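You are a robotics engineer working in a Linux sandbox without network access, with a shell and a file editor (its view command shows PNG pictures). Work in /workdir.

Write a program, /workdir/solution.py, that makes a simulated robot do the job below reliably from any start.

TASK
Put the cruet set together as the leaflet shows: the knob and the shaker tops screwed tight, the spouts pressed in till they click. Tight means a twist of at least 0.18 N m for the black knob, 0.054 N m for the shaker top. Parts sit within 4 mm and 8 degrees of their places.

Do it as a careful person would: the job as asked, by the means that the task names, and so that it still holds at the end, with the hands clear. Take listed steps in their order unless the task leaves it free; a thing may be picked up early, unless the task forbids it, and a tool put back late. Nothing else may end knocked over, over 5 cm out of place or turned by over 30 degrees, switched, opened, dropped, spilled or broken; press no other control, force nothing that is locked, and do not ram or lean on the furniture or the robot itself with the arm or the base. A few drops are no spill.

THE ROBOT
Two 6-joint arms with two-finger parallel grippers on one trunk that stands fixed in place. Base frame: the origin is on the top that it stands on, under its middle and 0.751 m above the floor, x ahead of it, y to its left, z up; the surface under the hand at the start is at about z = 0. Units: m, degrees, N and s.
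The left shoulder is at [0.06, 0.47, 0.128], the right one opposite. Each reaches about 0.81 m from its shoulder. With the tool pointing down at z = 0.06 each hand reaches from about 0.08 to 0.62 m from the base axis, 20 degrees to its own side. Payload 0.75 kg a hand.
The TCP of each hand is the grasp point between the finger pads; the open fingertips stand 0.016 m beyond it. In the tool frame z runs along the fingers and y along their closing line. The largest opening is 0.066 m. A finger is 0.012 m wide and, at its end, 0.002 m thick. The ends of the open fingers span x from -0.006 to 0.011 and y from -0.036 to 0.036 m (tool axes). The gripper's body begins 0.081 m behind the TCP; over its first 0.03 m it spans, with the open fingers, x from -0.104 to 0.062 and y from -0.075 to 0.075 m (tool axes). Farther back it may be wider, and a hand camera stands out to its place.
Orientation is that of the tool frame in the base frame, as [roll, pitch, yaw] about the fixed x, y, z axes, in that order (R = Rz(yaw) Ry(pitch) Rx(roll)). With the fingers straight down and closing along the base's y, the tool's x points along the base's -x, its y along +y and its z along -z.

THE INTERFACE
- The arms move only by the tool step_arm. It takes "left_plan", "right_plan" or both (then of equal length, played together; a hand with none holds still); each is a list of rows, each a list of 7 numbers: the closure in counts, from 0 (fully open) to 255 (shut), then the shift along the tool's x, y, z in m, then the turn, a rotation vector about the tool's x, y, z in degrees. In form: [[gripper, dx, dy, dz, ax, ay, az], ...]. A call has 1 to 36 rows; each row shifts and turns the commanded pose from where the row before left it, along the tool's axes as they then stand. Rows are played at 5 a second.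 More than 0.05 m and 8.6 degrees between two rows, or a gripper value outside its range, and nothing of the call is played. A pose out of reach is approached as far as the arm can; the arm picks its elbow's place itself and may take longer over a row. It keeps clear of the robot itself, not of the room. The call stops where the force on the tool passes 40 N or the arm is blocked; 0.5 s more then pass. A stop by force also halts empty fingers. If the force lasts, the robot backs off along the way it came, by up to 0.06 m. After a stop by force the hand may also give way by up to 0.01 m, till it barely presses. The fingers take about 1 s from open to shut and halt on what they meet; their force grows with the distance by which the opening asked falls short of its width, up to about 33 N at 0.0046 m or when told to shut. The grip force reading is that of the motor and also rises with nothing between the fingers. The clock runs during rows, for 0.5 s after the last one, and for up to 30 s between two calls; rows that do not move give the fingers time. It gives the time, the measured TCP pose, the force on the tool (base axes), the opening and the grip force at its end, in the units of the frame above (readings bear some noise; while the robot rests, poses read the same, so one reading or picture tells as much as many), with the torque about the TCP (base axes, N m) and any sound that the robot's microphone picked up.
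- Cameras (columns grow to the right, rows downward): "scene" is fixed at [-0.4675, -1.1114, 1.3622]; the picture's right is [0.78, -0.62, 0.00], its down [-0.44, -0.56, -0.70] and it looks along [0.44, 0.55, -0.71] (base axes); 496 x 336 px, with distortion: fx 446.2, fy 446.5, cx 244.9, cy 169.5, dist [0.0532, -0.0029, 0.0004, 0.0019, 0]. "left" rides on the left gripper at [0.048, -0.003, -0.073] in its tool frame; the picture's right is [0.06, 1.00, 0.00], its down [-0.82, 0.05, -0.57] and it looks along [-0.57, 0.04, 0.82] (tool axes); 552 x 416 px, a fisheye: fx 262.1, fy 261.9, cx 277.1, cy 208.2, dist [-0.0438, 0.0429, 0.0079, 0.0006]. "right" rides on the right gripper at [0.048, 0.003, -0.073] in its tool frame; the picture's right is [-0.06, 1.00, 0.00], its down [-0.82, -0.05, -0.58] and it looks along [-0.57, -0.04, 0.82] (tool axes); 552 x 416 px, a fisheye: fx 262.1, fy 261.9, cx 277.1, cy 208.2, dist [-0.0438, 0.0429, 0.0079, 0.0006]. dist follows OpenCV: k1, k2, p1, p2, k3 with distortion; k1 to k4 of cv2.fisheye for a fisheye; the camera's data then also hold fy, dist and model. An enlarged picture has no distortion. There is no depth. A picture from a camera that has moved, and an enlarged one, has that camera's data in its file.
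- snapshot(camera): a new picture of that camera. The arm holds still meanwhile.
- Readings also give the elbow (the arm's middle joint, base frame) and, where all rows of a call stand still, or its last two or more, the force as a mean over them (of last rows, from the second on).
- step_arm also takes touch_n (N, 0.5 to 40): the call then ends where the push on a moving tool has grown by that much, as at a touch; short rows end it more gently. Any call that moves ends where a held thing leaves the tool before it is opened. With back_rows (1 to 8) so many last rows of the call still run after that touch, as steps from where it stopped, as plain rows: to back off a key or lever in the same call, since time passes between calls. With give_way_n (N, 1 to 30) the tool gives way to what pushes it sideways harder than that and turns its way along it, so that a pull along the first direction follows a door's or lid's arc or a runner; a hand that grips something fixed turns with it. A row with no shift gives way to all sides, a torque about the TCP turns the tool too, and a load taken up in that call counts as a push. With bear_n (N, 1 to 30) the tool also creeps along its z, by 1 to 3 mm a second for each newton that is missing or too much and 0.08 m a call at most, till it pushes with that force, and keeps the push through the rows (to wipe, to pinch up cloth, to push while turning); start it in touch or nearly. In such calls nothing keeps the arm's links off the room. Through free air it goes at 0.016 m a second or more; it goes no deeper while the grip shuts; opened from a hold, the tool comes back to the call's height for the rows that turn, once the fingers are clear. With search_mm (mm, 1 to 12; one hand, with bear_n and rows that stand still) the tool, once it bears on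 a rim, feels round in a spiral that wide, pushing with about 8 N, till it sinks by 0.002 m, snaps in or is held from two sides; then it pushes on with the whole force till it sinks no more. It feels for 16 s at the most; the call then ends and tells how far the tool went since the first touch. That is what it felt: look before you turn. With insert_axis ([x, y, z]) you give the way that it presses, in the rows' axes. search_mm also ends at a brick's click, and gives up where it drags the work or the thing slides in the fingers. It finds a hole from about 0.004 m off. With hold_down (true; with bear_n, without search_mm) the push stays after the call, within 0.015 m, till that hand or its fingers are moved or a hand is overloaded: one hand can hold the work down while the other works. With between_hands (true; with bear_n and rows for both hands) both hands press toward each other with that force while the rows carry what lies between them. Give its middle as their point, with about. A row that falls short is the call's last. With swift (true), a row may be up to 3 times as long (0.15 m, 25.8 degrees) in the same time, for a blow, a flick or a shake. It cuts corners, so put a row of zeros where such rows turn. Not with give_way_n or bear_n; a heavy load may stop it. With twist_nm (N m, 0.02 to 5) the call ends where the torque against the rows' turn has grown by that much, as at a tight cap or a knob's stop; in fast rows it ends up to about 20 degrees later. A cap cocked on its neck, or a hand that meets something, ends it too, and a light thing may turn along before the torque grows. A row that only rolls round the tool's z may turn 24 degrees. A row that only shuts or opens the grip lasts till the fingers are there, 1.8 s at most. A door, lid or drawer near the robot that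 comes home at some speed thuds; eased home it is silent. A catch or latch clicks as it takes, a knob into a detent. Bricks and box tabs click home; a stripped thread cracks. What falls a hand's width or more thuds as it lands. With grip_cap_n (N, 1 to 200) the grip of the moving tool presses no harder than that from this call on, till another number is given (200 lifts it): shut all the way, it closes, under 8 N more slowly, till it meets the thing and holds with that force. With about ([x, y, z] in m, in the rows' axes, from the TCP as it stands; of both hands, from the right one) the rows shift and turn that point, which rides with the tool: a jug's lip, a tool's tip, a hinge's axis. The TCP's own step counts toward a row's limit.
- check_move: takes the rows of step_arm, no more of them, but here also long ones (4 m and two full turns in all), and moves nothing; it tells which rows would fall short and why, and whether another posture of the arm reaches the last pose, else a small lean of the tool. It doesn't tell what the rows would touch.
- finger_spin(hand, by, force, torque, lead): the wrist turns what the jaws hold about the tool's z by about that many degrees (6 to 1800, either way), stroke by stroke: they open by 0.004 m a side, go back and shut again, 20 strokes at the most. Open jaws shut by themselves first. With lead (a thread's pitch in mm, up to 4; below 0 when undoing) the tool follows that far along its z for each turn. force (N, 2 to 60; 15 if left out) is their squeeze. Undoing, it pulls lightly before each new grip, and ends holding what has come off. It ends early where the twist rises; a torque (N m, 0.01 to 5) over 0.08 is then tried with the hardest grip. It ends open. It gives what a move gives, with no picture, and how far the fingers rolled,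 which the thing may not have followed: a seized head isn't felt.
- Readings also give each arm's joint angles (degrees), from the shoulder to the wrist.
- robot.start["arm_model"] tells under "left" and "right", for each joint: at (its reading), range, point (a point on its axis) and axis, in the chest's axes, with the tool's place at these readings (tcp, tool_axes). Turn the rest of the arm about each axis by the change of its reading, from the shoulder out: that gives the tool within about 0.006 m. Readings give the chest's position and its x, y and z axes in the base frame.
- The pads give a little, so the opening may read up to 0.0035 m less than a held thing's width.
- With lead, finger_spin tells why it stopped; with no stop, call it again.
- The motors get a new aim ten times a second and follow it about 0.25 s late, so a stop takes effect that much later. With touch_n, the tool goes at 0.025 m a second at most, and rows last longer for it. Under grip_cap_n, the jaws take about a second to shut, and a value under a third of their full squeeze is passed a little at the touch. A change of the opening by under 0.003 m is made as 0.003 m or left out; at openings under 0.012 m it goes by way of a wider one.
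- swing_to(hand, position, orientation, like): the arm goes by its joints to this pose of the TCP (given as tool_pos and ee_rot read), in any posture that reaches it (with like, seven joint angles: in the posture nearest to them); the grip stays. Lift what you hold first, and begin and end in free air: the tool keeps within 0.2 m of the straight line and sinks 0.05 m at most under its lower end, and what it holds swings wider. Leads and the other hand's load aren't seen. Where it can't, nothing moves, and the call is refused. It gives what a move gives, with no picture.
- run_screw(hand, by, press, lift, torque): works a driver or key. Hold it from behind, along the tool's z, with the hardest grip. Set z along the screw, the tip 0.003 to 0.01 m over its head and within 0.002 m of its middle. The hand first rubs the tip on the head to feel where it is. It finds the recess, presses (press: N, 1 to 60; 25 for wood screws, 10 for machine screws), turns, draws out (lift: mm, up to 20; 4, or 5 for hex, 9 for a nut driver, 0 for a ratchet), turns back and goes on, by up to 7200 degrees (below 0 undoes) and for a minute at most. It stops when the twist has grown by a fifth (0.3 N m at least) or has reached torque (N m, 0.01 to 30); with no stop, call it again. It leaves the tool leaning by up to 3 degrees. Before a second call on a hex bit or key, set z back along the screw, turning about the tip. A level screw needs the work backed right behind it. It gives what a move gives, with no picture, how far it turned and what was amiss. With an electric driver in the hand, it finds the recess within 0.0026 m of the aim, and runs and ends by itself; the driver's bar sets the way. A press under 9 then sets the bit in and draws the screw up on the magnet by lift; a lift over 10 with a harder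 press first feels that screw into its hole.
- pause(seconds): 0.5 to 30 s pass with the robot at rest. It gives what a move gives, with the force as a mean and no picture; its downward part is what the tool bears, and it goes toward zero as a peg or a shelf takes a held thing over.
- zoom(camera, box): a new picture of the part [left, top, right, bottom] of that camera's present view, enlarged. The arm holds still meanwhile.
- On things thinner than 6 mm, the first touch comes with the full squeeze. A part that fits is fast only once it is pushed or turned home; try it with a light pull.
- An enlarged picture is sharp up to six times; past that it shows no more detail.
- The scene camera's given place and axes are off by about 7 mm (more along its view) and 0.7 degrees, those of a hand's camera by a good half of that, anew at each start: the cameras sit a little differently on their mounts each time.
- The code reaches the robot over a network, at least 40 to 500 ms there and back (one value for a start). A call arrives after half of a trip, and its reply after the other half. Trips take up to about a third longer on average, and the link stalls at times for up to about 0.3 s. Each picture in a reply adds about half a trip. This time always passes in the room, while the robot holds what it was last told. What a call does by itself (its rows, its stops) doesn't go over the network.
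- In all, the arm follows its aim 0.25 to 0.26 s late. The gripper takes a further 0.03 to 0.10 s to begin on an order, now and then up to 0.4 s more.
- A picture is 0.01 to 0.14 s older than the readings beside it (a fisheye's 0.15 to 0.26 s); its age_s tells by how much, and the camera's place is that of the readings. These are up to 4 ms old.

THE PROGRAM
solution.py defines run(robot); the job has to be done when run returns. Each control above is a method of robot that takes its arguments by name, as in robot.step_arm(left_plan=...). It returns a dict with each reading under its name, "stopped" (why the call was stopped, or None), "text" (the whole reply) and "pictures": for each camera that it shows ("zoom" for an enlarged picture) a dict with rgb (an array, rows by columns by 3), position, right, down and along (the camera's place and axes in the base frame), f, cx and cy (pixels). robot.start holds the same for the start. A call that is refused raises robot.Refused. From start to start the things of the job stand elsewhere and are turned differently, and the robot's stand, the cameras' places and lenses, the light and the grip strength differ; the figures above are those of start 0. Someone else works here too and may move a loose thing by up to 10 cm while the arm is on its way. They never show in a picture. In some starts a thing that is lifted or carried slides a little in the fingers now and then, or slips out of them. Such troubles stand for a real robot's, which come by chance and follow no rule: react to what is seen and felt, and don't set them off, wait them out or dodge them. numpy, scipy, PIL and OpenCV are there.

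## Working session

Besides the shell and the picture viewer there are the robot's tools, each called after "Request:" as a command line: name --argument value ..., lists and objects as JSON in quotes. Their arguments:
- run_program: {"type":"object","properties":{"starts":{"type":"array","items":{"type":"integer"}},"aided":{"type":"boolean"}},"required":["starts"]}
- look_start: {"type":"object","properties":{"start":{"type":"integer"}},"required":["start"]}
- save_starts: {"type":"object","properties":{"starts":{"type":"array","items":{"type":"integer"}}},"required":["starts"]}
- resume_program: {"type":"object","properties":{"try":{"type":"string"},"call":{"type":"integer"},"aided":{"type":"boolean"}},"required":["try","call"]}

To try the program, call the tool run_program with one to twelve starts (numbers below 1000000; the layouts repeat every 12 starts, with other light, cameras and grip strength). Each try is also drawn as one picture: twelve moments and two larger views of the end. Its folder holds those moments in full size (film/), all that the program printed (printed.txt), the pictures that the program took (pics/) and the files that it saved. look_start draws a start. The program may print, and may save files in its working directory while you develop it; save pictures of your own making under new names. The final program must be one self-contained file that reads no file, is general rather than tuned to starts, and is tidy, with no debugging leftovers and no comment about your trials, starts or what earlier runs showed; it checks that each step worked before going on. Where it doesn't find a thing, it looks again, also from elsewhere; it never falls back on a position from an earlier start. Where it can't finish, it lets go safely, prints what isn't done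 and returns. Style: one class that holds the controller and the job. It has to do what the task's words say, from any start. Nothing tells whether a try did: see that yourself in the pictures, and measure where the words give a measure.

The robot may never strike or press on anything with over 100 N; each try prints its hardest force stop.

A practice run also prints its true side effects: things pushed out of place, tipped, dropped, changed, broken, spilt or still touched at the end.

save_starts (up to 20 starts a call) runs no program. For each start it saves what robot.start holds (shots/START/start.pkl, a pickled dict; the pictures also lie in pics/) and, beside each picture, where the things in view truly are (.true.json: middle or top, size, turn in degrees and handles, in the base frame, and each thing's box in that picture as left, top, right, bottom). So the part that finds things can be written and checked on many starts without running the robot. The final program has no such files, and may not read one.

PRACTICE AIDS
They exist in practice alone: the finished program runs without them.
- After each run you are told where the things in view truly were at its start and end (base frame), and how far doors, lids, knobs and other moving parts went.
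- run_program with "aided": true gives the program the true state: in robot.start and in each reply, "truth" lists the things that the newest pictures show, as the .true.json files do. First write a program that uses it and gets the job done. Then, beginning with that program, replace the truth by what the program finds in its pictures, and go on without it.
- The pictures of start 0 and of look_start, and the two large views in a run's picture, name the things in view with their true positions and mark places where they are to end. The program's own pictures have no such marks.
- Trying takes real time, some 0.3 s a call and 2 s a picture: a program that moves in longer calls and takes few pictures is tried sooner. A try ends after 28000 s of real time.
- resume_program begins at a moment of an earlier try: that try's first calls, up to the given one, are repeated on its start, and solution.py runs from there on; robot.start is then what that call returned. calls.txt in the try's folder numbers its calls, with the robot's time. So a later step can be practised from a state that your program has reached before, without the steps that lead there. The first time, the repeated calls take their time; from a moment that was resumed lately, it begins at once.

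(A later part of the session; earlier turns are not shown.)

View /workdir/runs/022_start0/trace0.jpg

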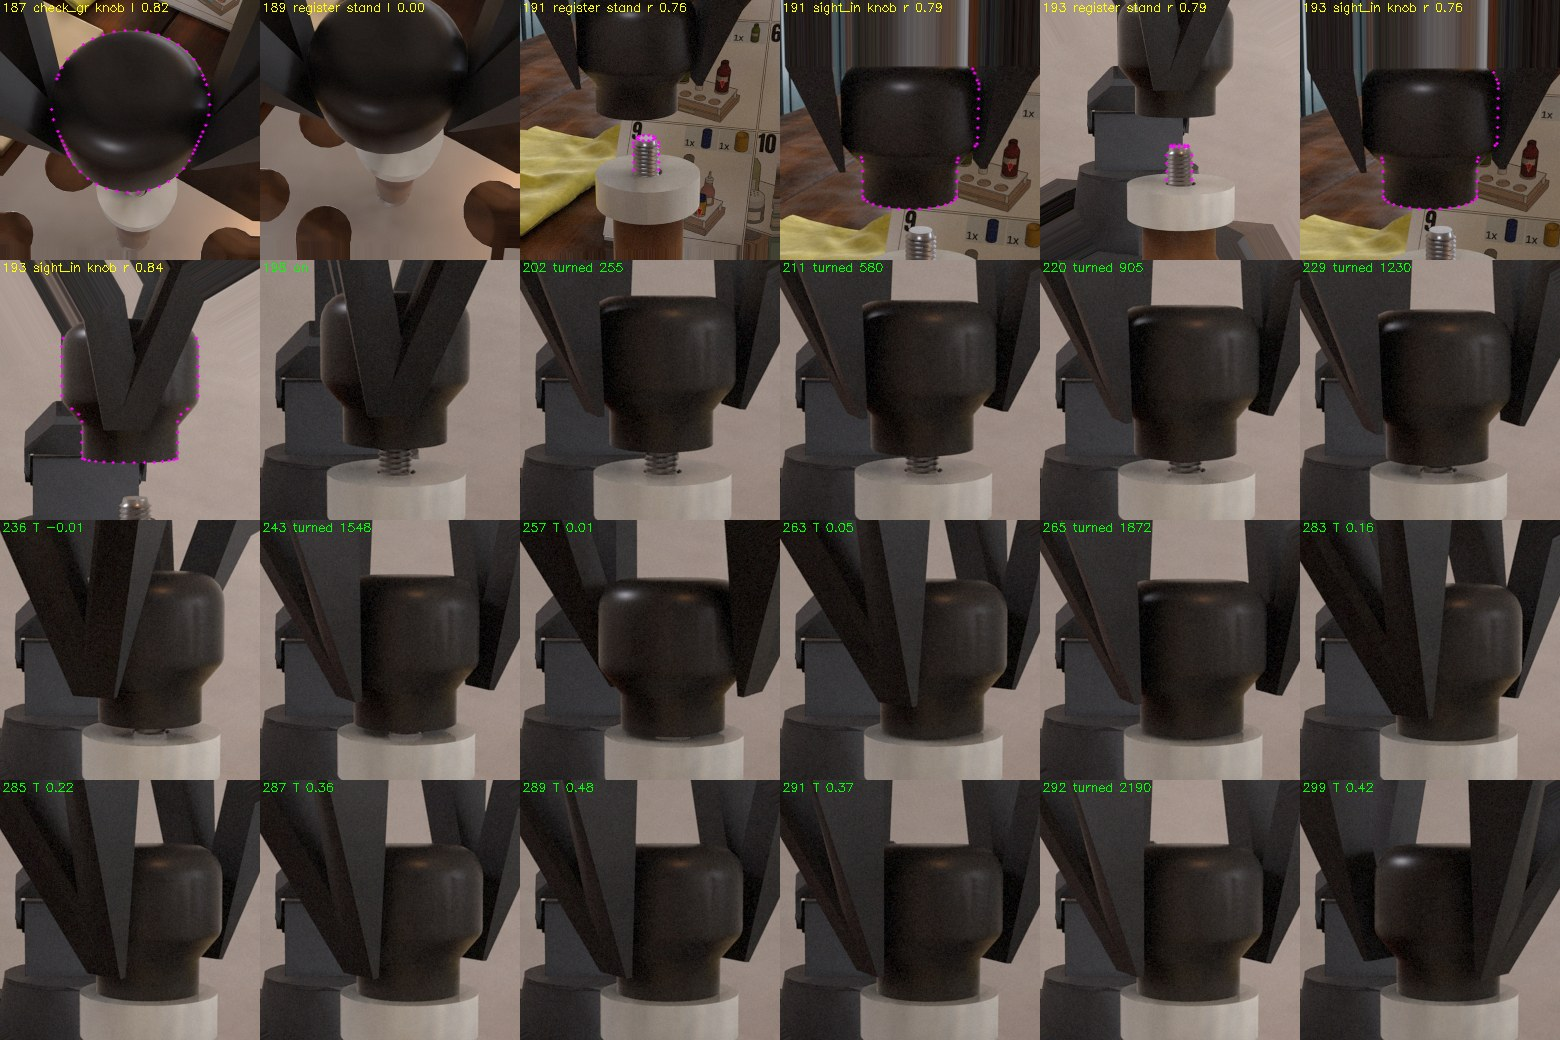

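```bash
cd /workdir && ls -la . src && cat mk.sh && wc -l src/*.py dev.py lib.py x3.py
```

```text
.:
total 384
drwxr-xr-x 12 agent agent   4096 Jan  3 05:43 .
drwxr-xr-x 22 root  root    4096 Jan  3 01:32 ..
drwx------  3 agent agent   4096 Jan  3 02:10 .config
drwxr-xr-x  2 agent agent   4096 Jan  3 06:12 __pycache__
-rw-r--r--  1 agent agent   4610 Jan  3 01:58 cal1.py
-rw-r--r--  1 agent agent   1345 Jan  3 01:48 cam.py
-rw-r--r--  1 agent agent    671 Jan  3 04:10 conv.py
-rw-r--r--  1 agent agent   7552 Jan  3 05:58 dev.py
-rw-r--r--  1 agent agent   4327 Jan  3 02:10 dev2.py
-rw-r--r--  1 agent agent   2662 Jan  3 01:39 devlib.py
-rw-r--r--  1 agent agent    238 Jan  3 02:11 dumplog.py
-rw-r--r--  1 agent agent    602 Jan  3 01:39 e1.py
-rw-r--r--  1 agent agent   1108 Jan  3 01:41 e2.py
-rw-r--r--  1 agent agent    964 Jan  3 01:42 e3.py
-rw-r--r--  1 agent agent    661 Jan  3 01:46 e4.py
-rw-r--r--  1 agent agent   2567 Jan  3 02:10 e5.py
-rw-r--r--  1 agent agent   1726 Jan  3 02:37 e6.py
-rw-r--r--  1 agent agent   1219 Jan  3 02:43 e7.py
-rw-r--r--  1 agent agent   3164 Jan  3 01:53 fitq.py
-rw-r--r--  1 agent agent   1605 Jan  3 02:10 kin.py
-rw-r--r--  1 agent agent   1465 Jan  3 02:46 lagfit.py
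-rw-r--r--  1 agent agent   2542 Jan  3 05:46 lib.py
-rwxr-xr-x  1 agent agent    211 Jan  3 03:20 mk.sh
-rw-r--r--  1 agent agent    726 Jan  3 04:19 mkres.py
-rw-r--r--  1 agent agent    782 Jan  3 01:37 mont.py
drwxr-xr-x  2 agent agent   4096 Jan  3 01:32 pics
-rw-r--r--  1 agent agent   1396 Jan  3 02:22 rect.py
-rw-r--r--  1 agent agent     47 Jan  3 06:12 resume.txt
drwxr-xr-x 37 agent agent   4096 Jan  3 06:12 runs
-rw-r--r--  1 agent agent   4732 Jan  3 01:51 sfm.py
drwxr-xr-x 14 agent agent   4096 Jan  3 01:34 shots
-rw-r--r--  1 agent agent 112694 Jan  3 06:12 solution.py
drwxr-xr-x  2 agent agent   4096 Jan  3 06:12 src
drwxr-xr-x  2 agent agent   4096 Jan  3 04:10 src_old
drwxr-xr-x  3 agent agent   4096 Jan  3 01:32 start0
drwxr-xr-x  2 agent agent   4096 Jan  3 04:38 sv
-rw-r--r--  1 agent agent    586 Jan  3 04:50 t_b.py
-rw-r--r--  1 agent agent   1043 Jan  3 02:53 t_balls.py
-rw-r--r--  1 agent agent   1681 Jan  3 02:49 t_cal.py
-rw-r--r--  1 agent agent   1422 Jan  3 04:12 t_cal2.py
-rw-r--r--  1 agent agent   1042 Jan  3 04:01 t_cal3.py
-rw-r--r--  1 agent agent   2884 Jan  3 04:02 t_cal4.py
-rw-r--r--  1 agent agent   1844 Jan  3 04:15 t_col.py
-rw-r--r--  1 agent agent   2969 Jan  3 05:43 t_dim.py
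-rw-r--r--  1 agent agent    340 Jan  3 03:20 t_dry.py
-rw-r--r--  1 agent agent   1346 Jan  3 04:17 t_fit.py
-rw-r--r--  1 agent agent    797 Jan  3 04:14 t_fit2.py
-rw-r--r--  1 agent agent   1355 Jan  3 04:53 t_inv.py
-rw-r--r--  1 agent agent    821 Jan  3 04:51 t_inv0.py
-rw-r--r--  1 agent agent    664 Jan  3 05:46 t_k.py
-rw-r--r--  1 agent agent   1360 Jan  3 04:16 t_o2.py
-rw-r--r--  1 agent agent   3363 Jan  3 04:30 t_opt.py
-rw-r--r--  1 agent agent   1513 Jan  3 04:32 t_opt2.py
-rw-r--r--  1 agent agent    752 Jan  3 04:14 t_ortho.py
-rw-r--r--  1 agent agent   1016 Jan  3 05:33 t_plan.py
-rw-r--r--  1 agent agent   1333 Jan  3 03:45 t_prof.py
-rw-r--r--  1 agent agent    493 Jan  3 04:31 t_s2.py
-rw-r--r--  1 agent agent   1452 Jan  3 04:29 t_shots.py
-rw-r--r--  1 agent agent   3542 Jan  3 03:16 t_survey.py
-rw-r--r--  1 agent agent    520 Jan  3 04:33 t_votes.py
drwxr-xr-x  2 agent agent   4096 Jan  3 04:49 v
-rw-r--r--  1 agent agent    173 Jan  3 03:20 x1.py
-rw-r--r--  1 agent agent   1692 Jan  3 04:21 x2.py
-rw-r--r--  1 agent agent   1710 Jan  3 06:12 x3.py

src:
total 136
drwxr-xr-x  2 agent agent  4096 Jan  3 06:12 .
drwxr-xr-x 12 agent agent  4096 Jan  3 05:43 ..
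-rw-r--r--  1 agent agent  7461 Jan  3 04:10 a_head.py
-rw-r--r--  1 agent agent  5721 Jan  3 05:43 a_world.py
-rw-r--r--  1 agent agent 17643 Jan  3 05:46 a_x_shapes.py
-rw-r--r--  1 agent agent 18214 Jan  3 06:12 b_motion.py
-rw-r--r--  1 agent agent  8366 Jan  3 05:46 c_calib.py
-rw-r--r--  1 agent agent 15820 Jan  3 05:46 c_vision.py
-rw-r--r--  1 agent agent 10471 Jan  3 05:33 c_where.py
-rw-r--r--  1 agent agent   775 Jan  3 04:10 d_survey.py
-rw-r--r--  1 agent agent  4645 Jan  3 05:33 e_grasp.py
-rw-r--r--  1 agent agent 13232 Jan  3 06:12 f_handle.py
-rw-r--r--  1 agent agent  1084 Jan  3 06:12 g_screw.py
#!/bin/bash
# mk.sh [experiment.py] [checkpoint]
cd /workdir; cat src/[a-y]*.py dev.py $1 > solution.py
if [ -n "$2" ]; then realpath $2 > resume.txt; else rm -f resume.txt; fi
python3 -m py_compile solution.py
   187 src/a_head.py
   113 src/a_world.py
   299 src/a_x_shapes.py
   354 src/b_motion.py
   144 src/c_calib.py
   247 src/c_vision.py
   161 src/c_where.py
    15 src/d_survey.py
    72 src/e_grasp.py
   232 src/f_handle.py
    17 src/g_screw.py
   104 dev.py
    34 lib.py
    19 x3.py
  1998 total
```

```bash
cd /workdir && cat src/a_head.py src/a_world.py src/a_x_shapes.py
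```

```text
"""Assemble the cruet set with two soft arms and their hand cameras."""
import itertools
from types import SimpleNamespace as Record

import cv2
import numpy as np
from scipy import ndimage
from scipy.sparse import coo_matrix
from scipy.sparse.csgraph import connected_components
from scipy.spatial.transform import Rotation

MM = 1e-3
DEG = np.pi / 180
EX, EY, UP = np.eye(3)
HANDS = ("left", "right")

# Arm geometry. Joint angles are kept in the right arm's sign convention.
SIDE = {"left": 1.0, "right": -1.0}
JOINT_SIGNS = {"left": np.array([-1.0, 1, 1, -1, 1, -1]), "right": np.ones(6)}
NOMINAL = {hand: Record(shoulder=np.array([0.06, 0.47 * SIDE[hand], 0.1279]), tilt=np.eye(3)) for hand in HANDS}
UPPER_ARM = np.array([0.05955, 0.0, 0.3])
FOREARM = 0.3
HAND_LENGTH = 0.1997
JOINT_LOW = np.array([-150, -95, 27, -140, 14, -166]) * DEG
JOINT_HIGH = np.array([150, 66, 168, 140, 120, 166]) * DEG
FULL_OPENING = 0.066
FINGERTIP = 0.016
PAD_CENTRE = 0.003
CAMERA_PLACE = {"left": np.array([48.41, -2.72, -74.25]) * MM, "right": np.array([47.67, 2.52, -72.42]) * MM}
CAMERA_TURN = {"left": np.array([-28.08, -26.42, 83.62]) * DEG, "right": np.array([-26.9, -28.51, 90.19]) * DEG}

# Usual size of an arm's errors: joint offsets, shift and turn of its camera, shift and tilt of its base.
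ERROR_SIZES = np.r_[np.array([1.0, 0.5, 0.5, 2.5, 1.8, 2.5]) * DEG, np.array([6, 3, 6]) * MM, [0.23 * DEG] * 3,
                    np.array([3, 1.5, 2]) * MM, np.array([0.15, 0.6]) * DEG]

# Servo model: stiffness (N m/rad), dry friction (as an angle) and its growth with load.
STIFFNESS = np.array([43.0, 265.0, 238.0, 50.0, 150.0, 10.4])
FRICTION = np.array([0.19, 0.32, 0.35, 0.19, 0.21, 0.17]) * DEG
LOAD_FRICTION = np.array([0.0, 0.32, 0.08, 0.0, 0.0, 0.0])
LINK_MASSES = (0.79, 0.32, 0.52)

# Survey poses: TCP x, y, z, then the tool's heading and lean in degrees.
SURVEY = {
    "left": [(0.21, 0.03, 0.26, 50, -20), (0.15, 0.16, 0.24, 70, -20), (0.40, 0.28, 0.20, 10, 25),
             (0.27, 0.42, 0.23, -30, -25), (0.44, 0.11, 0.21, -120, 40), (0.17, 0.15, 0.26, -140, -25),
             (0.33, 0.16, 0.22, -160, -20), (0.26, 0.36, 0.21, -120, -20), (0.28, 0.38, 0.20, -90, -5)],
    "right": [(0.17, -0.17, 0.26, 10, -25), (0.15, -0.28, 0.21, 10, 35), (0.39, -0.32, 0.21, -140, -15),
              (0.23, -0.43, 0.25, -20, -25), (0.20, -0.42, 0.27, 10, -10), (0.33, -0.20, 0.23, 70, 50),
              (0.37, -0.19, 0.18, -170, -25), (0.35, -0.09, 0.25, 130, -25), (0.35, -0.49, 0.24, 40, -25)],
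}


def unit(v):
    v = np.asarray(v, float)
    return v / np.maximum(np.linalg.norm(v, axis=-1, keepdims=True), 1e-12)


def norm(v):
    return np.sqrt(np.einsum("...i,...i->...", v, v))


def dot(a, b):
    return np.einsum("...i,...i->...", a, b)


def angle_between(a, b):
    return np.arccos(np.clip(dot(unit(a), unit(b)), -1, 1))


def turn(vector):
    """Rotation matrices of rotation vectors."""
    vector = np.asarray(vector, float)
    return Rotation.from_rotvec(vector.reshape(-1, 3)).as_matrix().reshape(vector.shape + (3,))


def turn_vector(matrix):
    return Rotation.from_matrix(matrix.reshape(-1, 3, 3)).as_rotvec().reshape(matrix.shape[:-1])


def turn_about(axis, angle):
    """Rotation matrices about coordinate axis 0, 1 or 2."""
    cos, sin = np.cos(angle), np.sin(angle)
    matrix = np.zeros(np.shape(angle) + (3, 3))
    i, j = (axis + 1) % 3, (axis + 2) % 3
    matrix[..., axis, axis] = 1
    matrix[..., i, i] = matrix[..., j, j] = cos
    matrix[..., j, i], matrix[..., i, j] = sin, -sin
    return matrix


def turn_onto(a, b):
    """The shortest rotation that takes direction a to direction b."""
    axis = np.cross(a, b)
    if norm(axis) < 1e-9:
        axis = frame_along(a)[:, 0]
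    return turn(unit(axis) * angle_between(a, b))


def frame_along(axis):
    """A frame whose z is the given axis and whose x is level."""
    axis = unit(axis)
    x = unit(np.cross(UP, axis) + 1e-6 * EX)
    y = unit(np.cross(axis, x))
    return np.stack([np.cross(y, axis), y, axis], -1)


def apply(matrix, vector):
    return np.einsum("...ij,...j->...i", matrix, vector)


def skew(v):
    return np.cross(np.eye(3), v[..., None, :])


def heading(angle):
    return np.stack([np.cos(angle), np.sin(angle), np.zeros_like(angle)], -1)


def tool_frame(yaw, lean):
    """A tool that leans from straight down toward a heading, with its camera underneath."""
    return turn_about(2, yaw) @ turn_about(1, -lean) @ np.diag([-1.0, 1.0, -1.0])


def arm_frames(arm, q):
    """TCP position and frame, joint axes and a point on each axis."""
    q = np.asarray(q, float)
    waist = arm.tilt @ turn_about(2, q[..., 0])
    upper = waist @ turn_about(1, q[..., 1])
    fore = upper @ turn_about(1, q[..., 2])
    rolled = fore @ turn_about(2, q[..., 3])
    pitched = rolled @ turn_about(1, q[..., 4])
    tool = pitched @ turn_about(2, q[..., 5])
    elbow = arm.shoulder + upper @ UPPER_ARM
    wrist = elbow + FOREARM * fore[..., 2]
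    shoulder = np.broadcast_to(arm.shoulder, elbow.shape)
    axes = [waist[..., 2], waist[..., 1], waist[..., 1], fore[..., 2], rolled[..., 1], tool[..., 2]]
    points = [shoulder, shoulder, elbow, wrist, wrist, wrist]
    return wrist + HAND_LENGTH * tool[..., 2], tool, np.stack(axes, -2), np.stack(points, -2)


def forward(arm, q):
    return arm_frames(arm, q)[:2]


def jacobian(arm, q, point):
    _, _, axes, points = arm_frames(arm, q)
    return np.vstack([np.cross(axes, point - points).T, axes.T])


def inverse(arm, position, frame):
    """Joint angles for TCP poses, and how far they stay inside the joint limits."""
    wrist = (position - HAND_LENGTH * frame[..., 2] - arm.shoulder) @ arm.tilt
    upper, bend = norm(UPPER_ARM), np.arctan2(UPPER_ARM[0], UPPER_ARM[2])
    cos = np.clip((dot(wrist, wrist) - upper ** 2 - FOREARM ** 2) / (2 * upper * FOREARM), -1, 1)
    elbow = np.arccos(cos)
    waist = np.arctan2(wrist[..., 1], wrist[..., 0])
    shoulder = (np.arctan2(norm(wrist[..., :2]), wrist[..., 2]) - bend
                - np.arctan2(FOREARM * np.sin(elbow), upper + FOREARM * cos))
    fore = arm.tilt @ turn_about(2, waist) @ turn_about(1, shoulder + elbow + bend)
    rest = np.swapaxes(fore, -1, -2) @ frame
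    q = np.stack([waist, shoulder, elbow + bend, np.arctan2(rest[..., 1, 2], rest[..., 0, 2]),
                  np.arccos(np.clip(rest[..., 2, 2], -1, 1)),
                  np.arctan2(rest[..., 2, 1], -rest[..., 2, 0])], -1)
    return q, np.minimum(q - JOINT_LOW, JOINT_HIGH - q).min(-1)


def project(view, points):
    """Pixels at which base-frame points appear."""
    local = (points - view.centre) @ view.frame
    if view.dist is None:
        scale = 1 / np.maximum(local[..., 2], 1e-6)
    else:
        radius = norm(local[..., :2]) + 1e-12
        angle = np.arctan2(radius, local[..., 2])
        scale = angle * np.polyval(view.dist, angle ** 2) / radius
    return local[..., :2] * scale[..., None] * view.focal + view.middle


def bearings(view, pixels):
    """Unit rays through pixels, in the camera's frame."""
    flat = (np.asarray(pixels, float) - view.middle) / view.focal
    if view.dist is None:
        return unit(np.concatenate([flat, np.ones_like(flat[..., :1])], -1))
    radius = norm(flat) + 1e-12
    angles = np.linspace(0, 1.6, 400)
    angle = np.interp(radius, angles * np.polyval(view.dist, angles ** 2), angles)
    return np.concatenate([flat * (np.sin(angle) / radius)[..., None], np.cos(angle)[..., None]], -1)


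# A solid is one row: centre (3), frame (9), half sizes (3), radius at the bottom and the top.
def box(low, high):
    low, high = np.array(low) * MM, np.array(high) * MM
    return np.r_[(low + high) / 2, np.eye(3).ravel(), (high - low) / 2, 0, 0]


def cone(bottom, top, radius, top_radius=None, at=(0, 0)):
    radii = [radius, radius if top_radius is None else top_radius]
    return np.r_[np.r_[at, (bottom + top) / 2] * MM, np.eye(3).ravel(),
                 np.r_[0, 0, (top - bottom) / 2, radii] * MM]


def rod_between(start, end, radius):
    return np.r_[(start + end) / 2, frame_along(end - start).ravel(),
                 0, 0, norm(end - start) / 2, radius, radius]


def placed_solids(solids, position, frame):
    moved = np.array(solids, float)
    moved[:, :3] = position + moved[:, :3] @ frame.T
    moved[:, 3:12] = (frame @ moved[:, 3:12].reshape(-1, 3, 3)).reshape(-1, 9)
    return moved


def solid_distance(solid, points):
    local = (points - solid[:3]) @ solid[3:12].reshape(3, 3)
    half, (bottom, top) = solid[12:15], solid[15:]
    along = abs(local[..., 2]) - half[2]
    if bottom or top:
        slope = (top - bottom) / (2 * half[2])
        radius = (top + bottom) / 2 + slope * np.clip(local[..., 2], -half[2], half[2])
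        across = (norm(local[..., :2]) - radius) / np.hypot(1, slope)
    else:
        x, y = abs(local[..., 0]) - half[0], abs(local[..., 1]) - half[1]
        across = np.where((x > 0) & (y > 0), np.hypot(x, y), np.maximum(x, y))
    return np.where((across > 0) & (along > 0), np.hypot(across, along), np.maximum(across, along))


def distance_to(solids, points, limit):
    """Signed distance from each point to the nearest solid, exact up to the limit."""
    flat = points.reshape(-1, 3)
    nearest = np.full(len(flat), float(limit))
    if len(solids) and len(flat):
        extent = solids[:, 12:15] + solids[:, 15:].max(1)[:, None] * [1, 1, 0]
        extent = apply(abs(solids[:, 3:12]).reshape(-1, 3, 3), extent) + limit
        low, high = solids[:, :3] - extent, solids[:, :3] + extent
        x, y, z = np.ascontiguousarray(flat.T)
        for k in np.flatnonzero(((low < flat.max(0)) & (high > flat.min(0))).all(1)):
            near = np.flatnonzero((z < high[k, 2]) & (y > low[k, 1]) & (y < high[k, 1])
                                  & (x > low[k, 0]) & (x < high[k, 0]))
            if len(near):
                nearest[near] = np.minimum(nearest[near], solid_distance(solids[k], flat[near]))
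    return nearest.reshape(points.shape[:-1])


def hidden_by(solids, eyes, points):
    """Which lines of sight from points to eyes pass through a solid, a little under its skin."""
    skin, hidden = 0.7 * MM, np.zeros(len(points), bool)
    sights = eyes - points
    halves = solids[:, 12:15] + solids[:, 15:].max(1)[:, None] * [1, 1, 0] - skin
    offsets = solids[:, None, :3] - points
    share = np.clip(dot(offsets, sights) / dot(sights, sights), 0, 1)
    near = norm(offsets - share[..., None] * sights) < norm(halves)[:, None]
    for k in np.flatnonzero(near.any(1)):
        tried, frame = np.flatnonzero(near[k] & ~hidden), solids[k, 3:12].reshape(3, 3)
        start, way = -offsets[k, tried] @ frame, sights[tried] @ frame + 1e-12
        bounds = np.sort([(-halves[k] - start) / way, (halves[k] - start) / way], 0)
        enter, leave = np.maximum(bounds[0].max(1), 0), np.minimum(bounds[1].min(1), 1)
        hit = enter < leave
        if solids[k, 15:].any():
            closest = np.clip(-dot(start[:, :2], way[:, :2]) / dot(way[:, :2], way[:, :2]), enter, leave)
            probes = start + np.array([enter, closest, leave])[..., None] * way
            radius = np.interp(probes[..., 2], solids[k, 14] * np.array([-1, 1]), solids[k, 15:])
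            hit &= (norm(probes[..., :2]) < radius - skin).any(0)
        hidden[tried] = hit
    return hidden


def finger_balls():
    """Balls (x, y, z, radius) that fill one finger, y counted from its tip's inner face."""
    balls = []
    for z in (14.5, 11, 7, 2, -4, -11, -20, -31, -44, -58):
        inner = 0.095 * (16 - z)
        radius = (np.interp(z, [-45, -33, 6, 16], [27, 24, 5.5, 2.5]) - inner) / 2
        low = np.interp(z, [-45, -35, 0, 16], [-23, -19, -6, -1.5]) + radius
        high = np.interp(z, [-45, -35, 0, 16], [31, 23, 12, 8.5]) - radius
        balls += [(x, inner + radius, z, radius) for x in np.linspace(low, high, 3)]
    return np.array(balls) * MM


FINGER_BALLS = finger_balls()
BODY_BALLS = np.array(
    [(x, y, -85, 15) for x in (-7, 7) for y in range(-62, 63, 31)]
    + [(x, y, z, 8) for x in (-14, 14) for y in (-69, 69) for z in (-78, -92)]
    + [(32, 0, -82, 10), (52, 0, -80, 12), (-26, 0, -102, 14), (-45, 0, -114, 15), (-8, 0, -114, 28),
       (0, 0, -150, 34), (0, 0, -198, 40)]
    + [(x, y, z, 18) for x, z in ((-72, -118), (-92, -108)) for y in (-9, 9)]) * MM
HAND_SOLIDS = np.array([box((-23, -60, -72), (31, 60, 16)), box((-22, -76, -100), (64, 76, -70)),
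                        box((-106, -24, -136), (22, 24, -92)), cone(-235, -130, 36)])
ROBOT_SOLIDS = np.array(
    [box((-2000, -2000, -200), (2000, 2000, 0)), cone(0, 95, 52),
     rod_between(np.array([0, 0, 0.07]), np.array([-0.17, 0, 0.64]), 0.025)]
    + [solid for y in (-470, 470) for solid in (cone(0, 12, 108, at=(60, y)), cone(0, 160, 68, at=(60, y)))])
# What the arms keep out of until the table has been looked at.
UNSEEN = np.array([box((60, -560, 0), (560, 560, 125)), box((170, -80, 0), (400, 80, 185)),
                   box((520, -300, 0), (800, 140, 130)), box((590, -300, 0), (800, 140, 275))])


def hand_balls(opening):
    finger = FINGER_BALLS + [0, opening / 2, 0, 0]
    return np.vstack([finger, finger * [1, -1, 1, 1], BODY_BALLS])


def ring(radius, height, spacing, at=(0, 0)):
    """Points, tangents and outward directions round a level circle (mm)."""
    count = max(int(2 * np.pi * radius / spacing), 10)
    outward = heading(np.arange(count) * 2 * np.pi / count)
    return np.r_[at, height] + radius * outward, np.cross(UP, outward), outward


def edge_rows(points, tangents, face, other_face, crease, concave=False):
    """Edge samples: point, tangent, both faces' normals, weight as a crease, and concavity."""
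    columns = [np.broadcast_to(part, points.shape) for part in (points * MM, tangents, face, other_face)]
    return np.hstack(columns + [np.tile([crease, concave], (len(points), 1))])


def box_edges(low, high, spacing, inward=False, standing=True):
    """The top and bottom edges of a box (mm), or those of a recess."""
    corners = np.array([low[:2], (high[0], low[1]), high[:2], (low[0], high[1])], float)
    rows = []
    for start, end in zip(corners, np.roll(corners, -1, 0)):
        count = max(int(norm(end - start) / spacing), 1)
        line = start + (np.arange(count)[:, None] + 0.5) / count * (end - start)
        tangent = unit(np.r_[end - start, 0])
        side = np.cross(tangent, UP) * (-1 if inward else 1)
        rows.append(edge_rows(np.c_[line, np.full(count, high[2])], tangent, side, UP, 0.7))
        rows.append(edge_rows(np.c_[line, np.full(count, low[2])], tangent, side, UP if standing else -UP, 0.7, standing))
    return np.vstack(rows)


def hole_edges(radius, bottom, top, spacing, at):
    """Both rims of a hole in a plate that is seen from above."""
    points, tangents, outward = ring(radius, top, spacing, at)
    return np.vstack([edge_rows(points, tangents, -outward, UP, 0.7),
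                      edge_rows(points - (top - bottom) * UP, tangents, -outward, UP, 0.7, True)])


< truncated lines 337-350 >
...l[0] > 0.05 and count:
            along = start + (np.arange(count)[:, None] + 0.5) / count * side
            limbs.append(np.c_[along * MM, np.tile(normal, (count, 1))])
        count = int(norm(side) / (2 * spacing)) + 1
        for radius, height in start + (np.arange(count)[:, None] + 0.5) / count * side:
            for tint, (_, low, high) in enumerate(colours):
                if normal[0] > -0.5 and low <= height <= high:
                    points, _, outward = ring(radius, height, 2 * spacing)
                    area = 2 * np.pi * radius * norm(side) / count / len(points) * MM ** 2
                    skin.append(np.c_[points * MM, normal[0] * outward + normal[1] * UP,
                                      np.tile([area, tint], (len(points), 1))])
    return np.vstack(edges), np.vstack(limbs), np.vstack(skin or [np.zeros((0, 8))])


def finish_shape(shape):
    """Add what follows from a shape's solids: its middle, reach and a filling of balls."""
    shape.solids = np.array(shape.solids)
    extent = shape.solids[:, 12:15] + shape.solids[:, 15:].max(1)[:, None] * [1, 1, 0]
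    low, high = (shape.solids[:, :3] - extent).min(0), (shape.solids[:, :3] + extent).max(0)
    shape.middle, shape.height = (low + high) / 2, high[2]
    shape.reach = norm(shape.edges[:, :3] - shape.middle).max()
    balls = []
    for solid in shape.solids:
        centre, half, radius = solid[:3], solid[12:15], solid[15:].max()
        if radius:
            size = min(radius * 0.5, half[2])
            for height in np.linspace(size - half[2], half[2] - size, int(half[2] / max(size, 0.006) * 1.2) + 1):
                girth = np.interp(height, [-half[2], half[2]], solid[15:])
                around = heading(np.arange(8) * np.pi / 4) * (girth - size) if radius > 0.005 else np.zeros((1, 3))
                balls += [np.r_[centre + point + height * UP, size if radius > 0.005 else radius] for point in around]
        else:
            size = half.min()
            grid = [np.linspace(size - h, h - size, int((h - size) / 0.011) + 1) for h in half]
            balls += [np.r_[centre + point, size] for point in itertools.product(*grid)]
    shape.balls = np.array(balls)
    shape.hull = shape.edges[:, :3] if shape.turned else np.array(list(itertools.product(*zip(low, high))))
    return shape


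def turned_shape(name, colours, profile, solids, spacing, mass, **traits):
    """A turned part; colours is one tint, or a list of bands (tint, from height, to height)."""
    colours = [(colours, 0, 200)] if isinstance(colours, str) else colours
    edges, limbs, skin = turned_surface(profile, spacing, colours)
    return finish_shape(Record(name=name, tints=[band[0] for band in colours], edges=edges, limbs=limbs, skin=skin, turned=True,
                               profile=np.array(profile) * MM, solids=[cone(*row) for row in solids],
                               spacing=spacing * MM, mass=mass, **traits))


def flat_shape(name, tint, edges, solids, spacing, mass, skin, post=None):
    """A part with straight edges, and perhaps a turned post on its z axis."""
    limbs = np.zeros((0, 4))
    if post:
        rings, limbs, _ = turned_surface(post, 2.5)
        edges = edges + [rings]
    skin = np.array([(x * MM, y * MM, z * MM, 0, 0, 1, (3 * spacing * MM) ** 2, 0) for x, y, z in skin])
    return finish_shape(Record(name=name, tints=(tint,), edges=np.vstack(edges), limbs=limbs, skin=skin,
                               turned=False, solids=solids, spacing=spacing * MM, mass=mass))


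def bottle_shape(name, tint):
    return turned_shape(name, [(tint, 0, 35), (tint, 58, 108)], [(0, 0), (20, 0), (22, 2), (22, 73), (21.3, 76.5), (12.2, 93.2), (12.2, 107),
                                        (11.2, 108), (8.4, 108), (8.4, 100)],
                        [(0, 75, 22), (75, 93, 22, 12.2), (93, 108, 12.2)], 3.5, 0.1)


def caster_shape(name, tint):
    return turned_shape(name, [(tint, 0, 36), (tint, 54, 68)], [(0, 0), (16, 0), (18, 2), (18, 56), (17.3, 57.6), (15.5, 58.3), (13.4, 58.3),
                                        (13.4, 68), (0, 68)], [(0, 58, 18), (58, 68, 13.4)], 3.0, 0.06)


def tube_shape(name, tint, radius, height, spacing):
    return turned_shape(name, tint, [(4.6, 3), (4.6, 0), (radius, 0), (radius, height), (4.6, height), (4.6, height - 3)],
                        [(0, height, radius)], spacing, 0.02)


# The stand and the rack have their origin under the rod, x toward the back and y to the left.
TRAY_FLOOR = 0.014
RACK_PLATE = 0.032
RACK_HOLES = {"oil": (22, 70, 22.8), "vinegar": (22, -70, 22.8), "salt": (-50, 78, 18.8), "pepper": (-50, 26, 18.8),
              "sugar": (-50, -26, 18.8), "pot": (-50, -78, 18.8)}
SHAPES = {shape.name: shape for shape in (
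    flat_shape("stand", "wood",
               [box_edges((-87, -120, 0), (63, 120, 20), 6), box_edges((-80, -113, 14), (56, 113, 20), 6, True)],
               [box((-87, -120, 0), (63, 120, 14)), box((-87, -120, 14), (-80, 120, 20)), box((56, -120, 14), (63, 120, 20)),
                box((-87, -120, 14), (63, -113, 20)), box((-87, 113, 14), (63, 120, 20)), cone(14, 182, 4)], 6, 0.35,
               itertools.product(range(-66, 50, 18), range(-99, 100, 18), [14]),
               post=[(4, 14), (4, 167), (3.8, 168), (3.8, 180.5), (2.7, 182), (0, 182)]),
    flat_shape("rack", "steel",
               [box_edges((-79, -112, 28), (55, 112, 32), 5, standing=False)]
               + [hole_edges(radius, 28, 32, 4, (x, y)) for x, y, radius in RACK_HOLES.values()],
               [box((-79, -112, 28), (55, 112, 32)), cone(32, 52, 12)]
               + [cone(0, 28, 4, at=(x, y)) for x in (-73, 49) for y in (-106, 106)], 5, 0.2,
               itertools.product((-74, -20, -8), range(-100, 101, 20), [32]),
               post=[(20, 32), (12, 32), (12, 52), (4.7, 52), (4.7, 48)]),
    flat_shape("plain board", "board", [box_edges((-134, -134, 0), (134, 134, 10), 9)],
               [box((-134, -134, 0), (134, 134, 10))], 9, 0, itertools.product(range(-121, 122, 27), range(-121, 122, 27), [10])),
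    flat_shape("holder board", "board",
               [box_edges((-135, -114, 0), (135, 114, 10), 9), box_edges((-114, -100, 10), (-76, 100, 28), 9)],
               [box((-135, -114, 0), (135, 114, 10)), box((-114, -100, 10), (-76, 100, 28)), cone(28, 54, 8, at=(-95, -70))],
               9, 0, itertools.product(range(-121, 122, 27), range(-100, 101, 25), [10])),
    tube_shape("stem", "wood", 11, 95, 3.0),
    tube_shape("collar", "white", 16, 10, 2.2),
    turned_shape("knob", "black", [(4, 4), (4, 0), (12, 0), (12, 10.3), (17, 14.3), (17, 29), (15.5, 32.5), (12, 34), (0, 34)],
                 [(0, 12, 12), (12, 30, 17), (30, 34, 17, 13)], 2.5, 0.03),
    bottle_shape("oil", "green"),
    bottle_shape("vinegar", "red"),
    turned_shape("spout", [("cork", 0, 11.9), ("metal", 12, 48)],
                 [(0, 0), (6.6, 0), (8.1, 3), (8.1, 12), (12.5, 12), (12.5, 22.5), (12, 23), (4.5, 23), (2.7, 48), (0, 48)],
                 [(0, 12, 8.1), (12, 23, 12.5), (23, 48, 4.5, 2.7)], 2.0, 0.015),
    caster_shape("salt", "white"),
    caster_shape("pepper", "black"),
    caster_shape("sugar", "teal"),
    turned_shape("top", [("metal", 12, 19)], [(0, 12), (14, 12), (14, 0), (17, 0), (17, 12.6), (15.9, 14.8), (13.9, 15.7), (8.5, 17.8), (0, 18.4)],
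                 [(0, 14, 17), (14, 18, 16, 8)], 2.2, 0.015),
    turned_shape("pot", "yellow", [(0, 0), (17, 0), (18, 1), (18, 46), (14.5, 46), (14.5, 36)], [(0, 46, 18)], 2.8, 0.04),
    turned_shape("liner", "blue", [(0, 0), (13, 0), (14, 1), (14, 54), (11, 54), (11, 44)], [(0, 54, 14)], 2.8, 0.02),
    turned_shape("lid", "yellow", [(4.2, 4), (4.2, 0), (9.1, 0), (10.1, 1.8), (10.1, 7), (16, 7), (16, 14.2), (15.4, 15.4),
                                      (14.1, 16), (4.2, 16), (4.2, 12)], [(0, 7, 10.1), (7, 16, 16)], 2.2, 0.01),
    turned_shape("dipper", [("scarlet", 26, 44)], [(0, 0), (2, 0), (3.5, 3), (3.5, 26), (7.5, 26), (7.5, 40.8), (6.5, 43), (4.3, 44), (0, 44)],
                 [(0, 26, 3.5), (26, 44, 7.5)], 1.8, 0.005),
)}


def outline(shape, eyes):
    """Edge samples of a shape as seen from eyes in its own frame: points, tangents, weights."""
    edges, eyes = shape.edges, eyes[:, None]
    sight = eyes - edges[:, :3]
    front, other = dot(sight, edges[:, 6:9]) > 0, dot(sight, edges[:, 9:12]) > 0
    weights = np.where(front & other, edges[:, 12], (front != other) * (1 - edges[:, 13]))
    points = [np.broadcast_to(edges[:, :3], sight.shape)]
    tangents, weights = [np.broadcast_to(edges[:, 3:6], sight.shape)], [weights]
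    radius, height, outward, upward = shape.limbs.T
    cos = (radius - upward / outward * (eyes[..., 2] - height)) / (norm(eyes[..., :2]) + 1e-9)
    for sign in (-1, 1):
        radial = heading(np.arctan2(eyes[..., 1], eyes[..., 0]) + sign * np.arccos(np.clip(cos, -1, 1)))
        points.append(radial * radius[:, None] + height[:, None] * UP)
        tangents.append(outward[:, None] * UP - upward[:, None] * radial)
        weights.append((abs(cos) < 1) * np.sqrt(1 - dot(unit(eyes - points[-1]), tangents[-1]) ** 2))
    points, tangents, weights = (np.concatenate(part, 1) for part in (points, tangents, weights))
    shown = np.nonzero(weights)
    weights[shown] *= ~hidden_by(shape.solids[shape.solids[:, 15] > 0], eyes[shown[0], 0], points[shown])
    return points, tangents, weights


def ball_grid(radius, step):
    marks = np.arange(-int(radius / step), int(radius / step) + 1) * step
    points = np.stack(np.meshgrid(marks, marks, marks, indexing="ij"), -1).reshape(-1, 3)
    return points[norm(points) <= radius]


def attitudes(tilts, step):
    """Frames whose z has one of the given tilts from upright, all round in even steps (degrees)."""
    axes = []
    for tilt in np.array(tilts) * DEG:
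        count = max(int(360 * np.sin(tilt) / step + 0.5), 1)
        axes += list(heading(np.arange(count) * 2 * np.pi / count) * np.sin(tilt) + np.cos(tilt) * UP)
    return frame_along(np.array(axes))


TINT_BAND = 6 * MM
# Log brightness, log red/green and log blue/green against the scene's light parts: means, then spreads.
TINTS = {name: np.float32(row).reshape(2, 3) for name, row in {
    "white": (0.25, -0.07, 0.08, 0.22, 0.06, 0.08), "black": (-1.1, 0.04, 0.0, 0.3, 0.07, 0.1),
    "steel": (-0.07, 0.02, 0.02, 0.25, 0.06, 0.07), "metal": (-0.3, 0.02, 0.01, 0.42, 0.08, 0.1),
    "cork": (-0.35, 0.14, -0.28, 0.3, 0.06, 0.1), "wood": (-0.69, 0.29, -0.26, 0.18, 0.06, 0.1),
    "green": (-0.5, -0.14, -0.65, 0.35, 0.08, 0.22), "red": (-0.9, 0.7, 0.0, 0.35, 0.2, 0.12),
    "scarlet": (-0.6, 0.92, -0.2, 0.3, 0.2, 0.12), "teal": (-0.3, -0.53, 0.02, 0.35, 0.18, 0.1),
    "yellow": (-0.25, 0.12, -0.88, 0.4, 0.08, 0.22), "blue": (-0.67, -0.2, 0.69, 0.35, 0.16, 0.22),
    "board": (-0.12, 0.07, -0.17, 0.28, 0.05, 0.09), "table": (-1.28, 0.33, -0.18, 0.27, 0.13, 0.13)}.items()}
BOARDS = ("plain board", "holder board")
LARGE_THINGS = ("stand", "rack")
SMALL_THINGS = ("stem", "collar", "knob", "oil", "vinegar", "spout 1", "spout 2", "salt", "pepper", "sugar",
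                "top 1", "top 2", "top 3", "pot", "liner", "lid", "dipper")
LEAFLET_LEAN = 30 * DEG


def shape_of(name):
    return SHAPES[name.rstrip(" 123")]


LOOSE_ATTITUDES = attitudes((0, 20, 68, 90, 112, 160, 180), 16)
GRID_STEP = 0.005
GRID_LEVELS = np.array([0.012, 0.021, 0.032, 0.042, 0.056])
SURE, DOUBTFUL = 0.42, 0.2


def middle_of(thing):
    return thing.position + thing.frame @ thing.shape.middle


def belief(shifts, turns, axes=np.eye(3)):
    """Information matrix of a pose that is known to so many mm and degrees along the given axes."""
    both = np.kron(np.eye(2), axes)
    return both @ np.diag(np.r_[np.ones(3) * shifts * MM, np.ones(3) * turns * DEG] ** -2) @ both.T


def scatter(size):
    """Covariance of a place that is known to so many mm."""
    return np.eye(3) * (size * MM) ** 2


def slack_of(view):
    """How far a picture's camera may be from where it is believed to be."""
    return np.sqrt(np.linalg.eigvalsh(view.slack)[-1])


LOOSE = belief(15, 25)
LEVEL = belief((30, 30, 2), (0.12, 0.12, 17))

# Where the pads may take each shape: from height, to height, radius (mm).
BOTTLE_BANDS, CASTER_BANDS = [(35, 73, 22), (94, 107, 12.2)], [(25, 56, 18)]
GRIP_BANDS = {"stand": [(150, 180, 4)], "rack": [(33, 52, 12)], "stem": [(35, 95, 11)], "collar": [(0, 10, 16)],
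              "knob": [(14, 29, 17)], "oil": BOTTLE_BANDS, "vinegar": BOTTLE_BANDS, "spout": [(12, 23, 12.5)],
              "salt": CASTER_BANDS, "pepper": CASTER_BANDS, "sugar": CASTER_BANDS, "top": [(0, 13, 17)],
              "pot": [(15, 46, 18)], "liner": [(20, 54, 14)], "lid": [(7, 15, 16)], "dipper": [(26, 42, 7.5)]}

# The leaflet's steps: the part, what carries it, its place on that and how deep it goes in (mm).
STEPS = {name: Record(name=name, carrier=carrier, place=np.array(place) * MM, depth=depth * MM) for name, carrier, place, depth in (
    ("rack", "stand", (0, 0, 14), 140), ("stem", "stand", (0, 0, 66), 116), ("collar", "stand", (0, 0, 161), 21),
    ("knob", "stand", (0, 0, 171), 11), ("oil", "rack", (22, 70, 0), 32), ("vinegar", "rack", (22, -70, 0), 32),
    ("spout 1", "oil", (0, 0, 96), 12), ("spout 2", "vinegar", (0, 0, 96), 12), ("salt", "rack", (-50, 78, 0), 32),
    ("pepper", "rack", (-50, 26, 0), 32), ("sugar", "rack", (-50, -26, 0), 32), ("top 1", "salt", (0, 0, 58), 10),
    ("top 2", "pepper", (0, 0, 58), 10), ("top 3", "sugar", (0, 0, 58), 10), ("pot", "rack", (-50, -78, 0), 32),
    ("liner", "pot", (0, 0, 4), 42), ("lid", "liner", (0, 0, 47), 7), ("dipper", "lid", (0, 0, -10), 26))}
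HOVER = 0.007
PICK_PLAY, RELEASE_PLAY = 0.006, 0.004


def grasp_options(shape):
    """Ways to hold a shape across its axis: the tool's lean, its pose for yaw 0, the width, and the length of pad in touch."""
    options = []
    for low, high, radius in GRIP_BANDS[shape.name]:
        line = np.arange(low + 0.5, high)
        heights = np.arange(high + 2, low, -max(2.5, (high - low) / 5))
        for lean, height, depth in itertools.product(range(-135, 136, 15), heights, (11, 5)):
            frame = tool_frame(0.0, lean * DEG)
            position = (height * UP - frame @ [PAD_CENTRE / MM * (lean != 0), 0, depth]) * MM
            x, _, z = ((line[:, None] * UP - position / MM) @ frame).T
            touch = ((z < 16) & (z > -4) & (abs(x - 3.5) < 5 + 0.25 * (16 - z))).sum()
            balls = hand_balls((2 * radius + 2) * MM)
            gap = distance_to(shape.solids, position + balls[:, :3] @ frame.T, 0.05) - balls[:, 3]
            inside = (shape.hull - position) @ frame
            if touch >= 6 and gap.min() > -0.5 * MM and gap[2 * len(FINGER_BALLS):].min() > 0.006:
                options.append(Record(lean=lean, position=position, frame=frame, width=2 * radius * MM, touch=touch * MM,
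                                      height=height * MM, retreat=min(FINGERTIP - inside[:, 2].min(), 0.045) + 0.008))
    return options


CLOSE_MERIT = 0.3
GRIP_FORCE = 22
```

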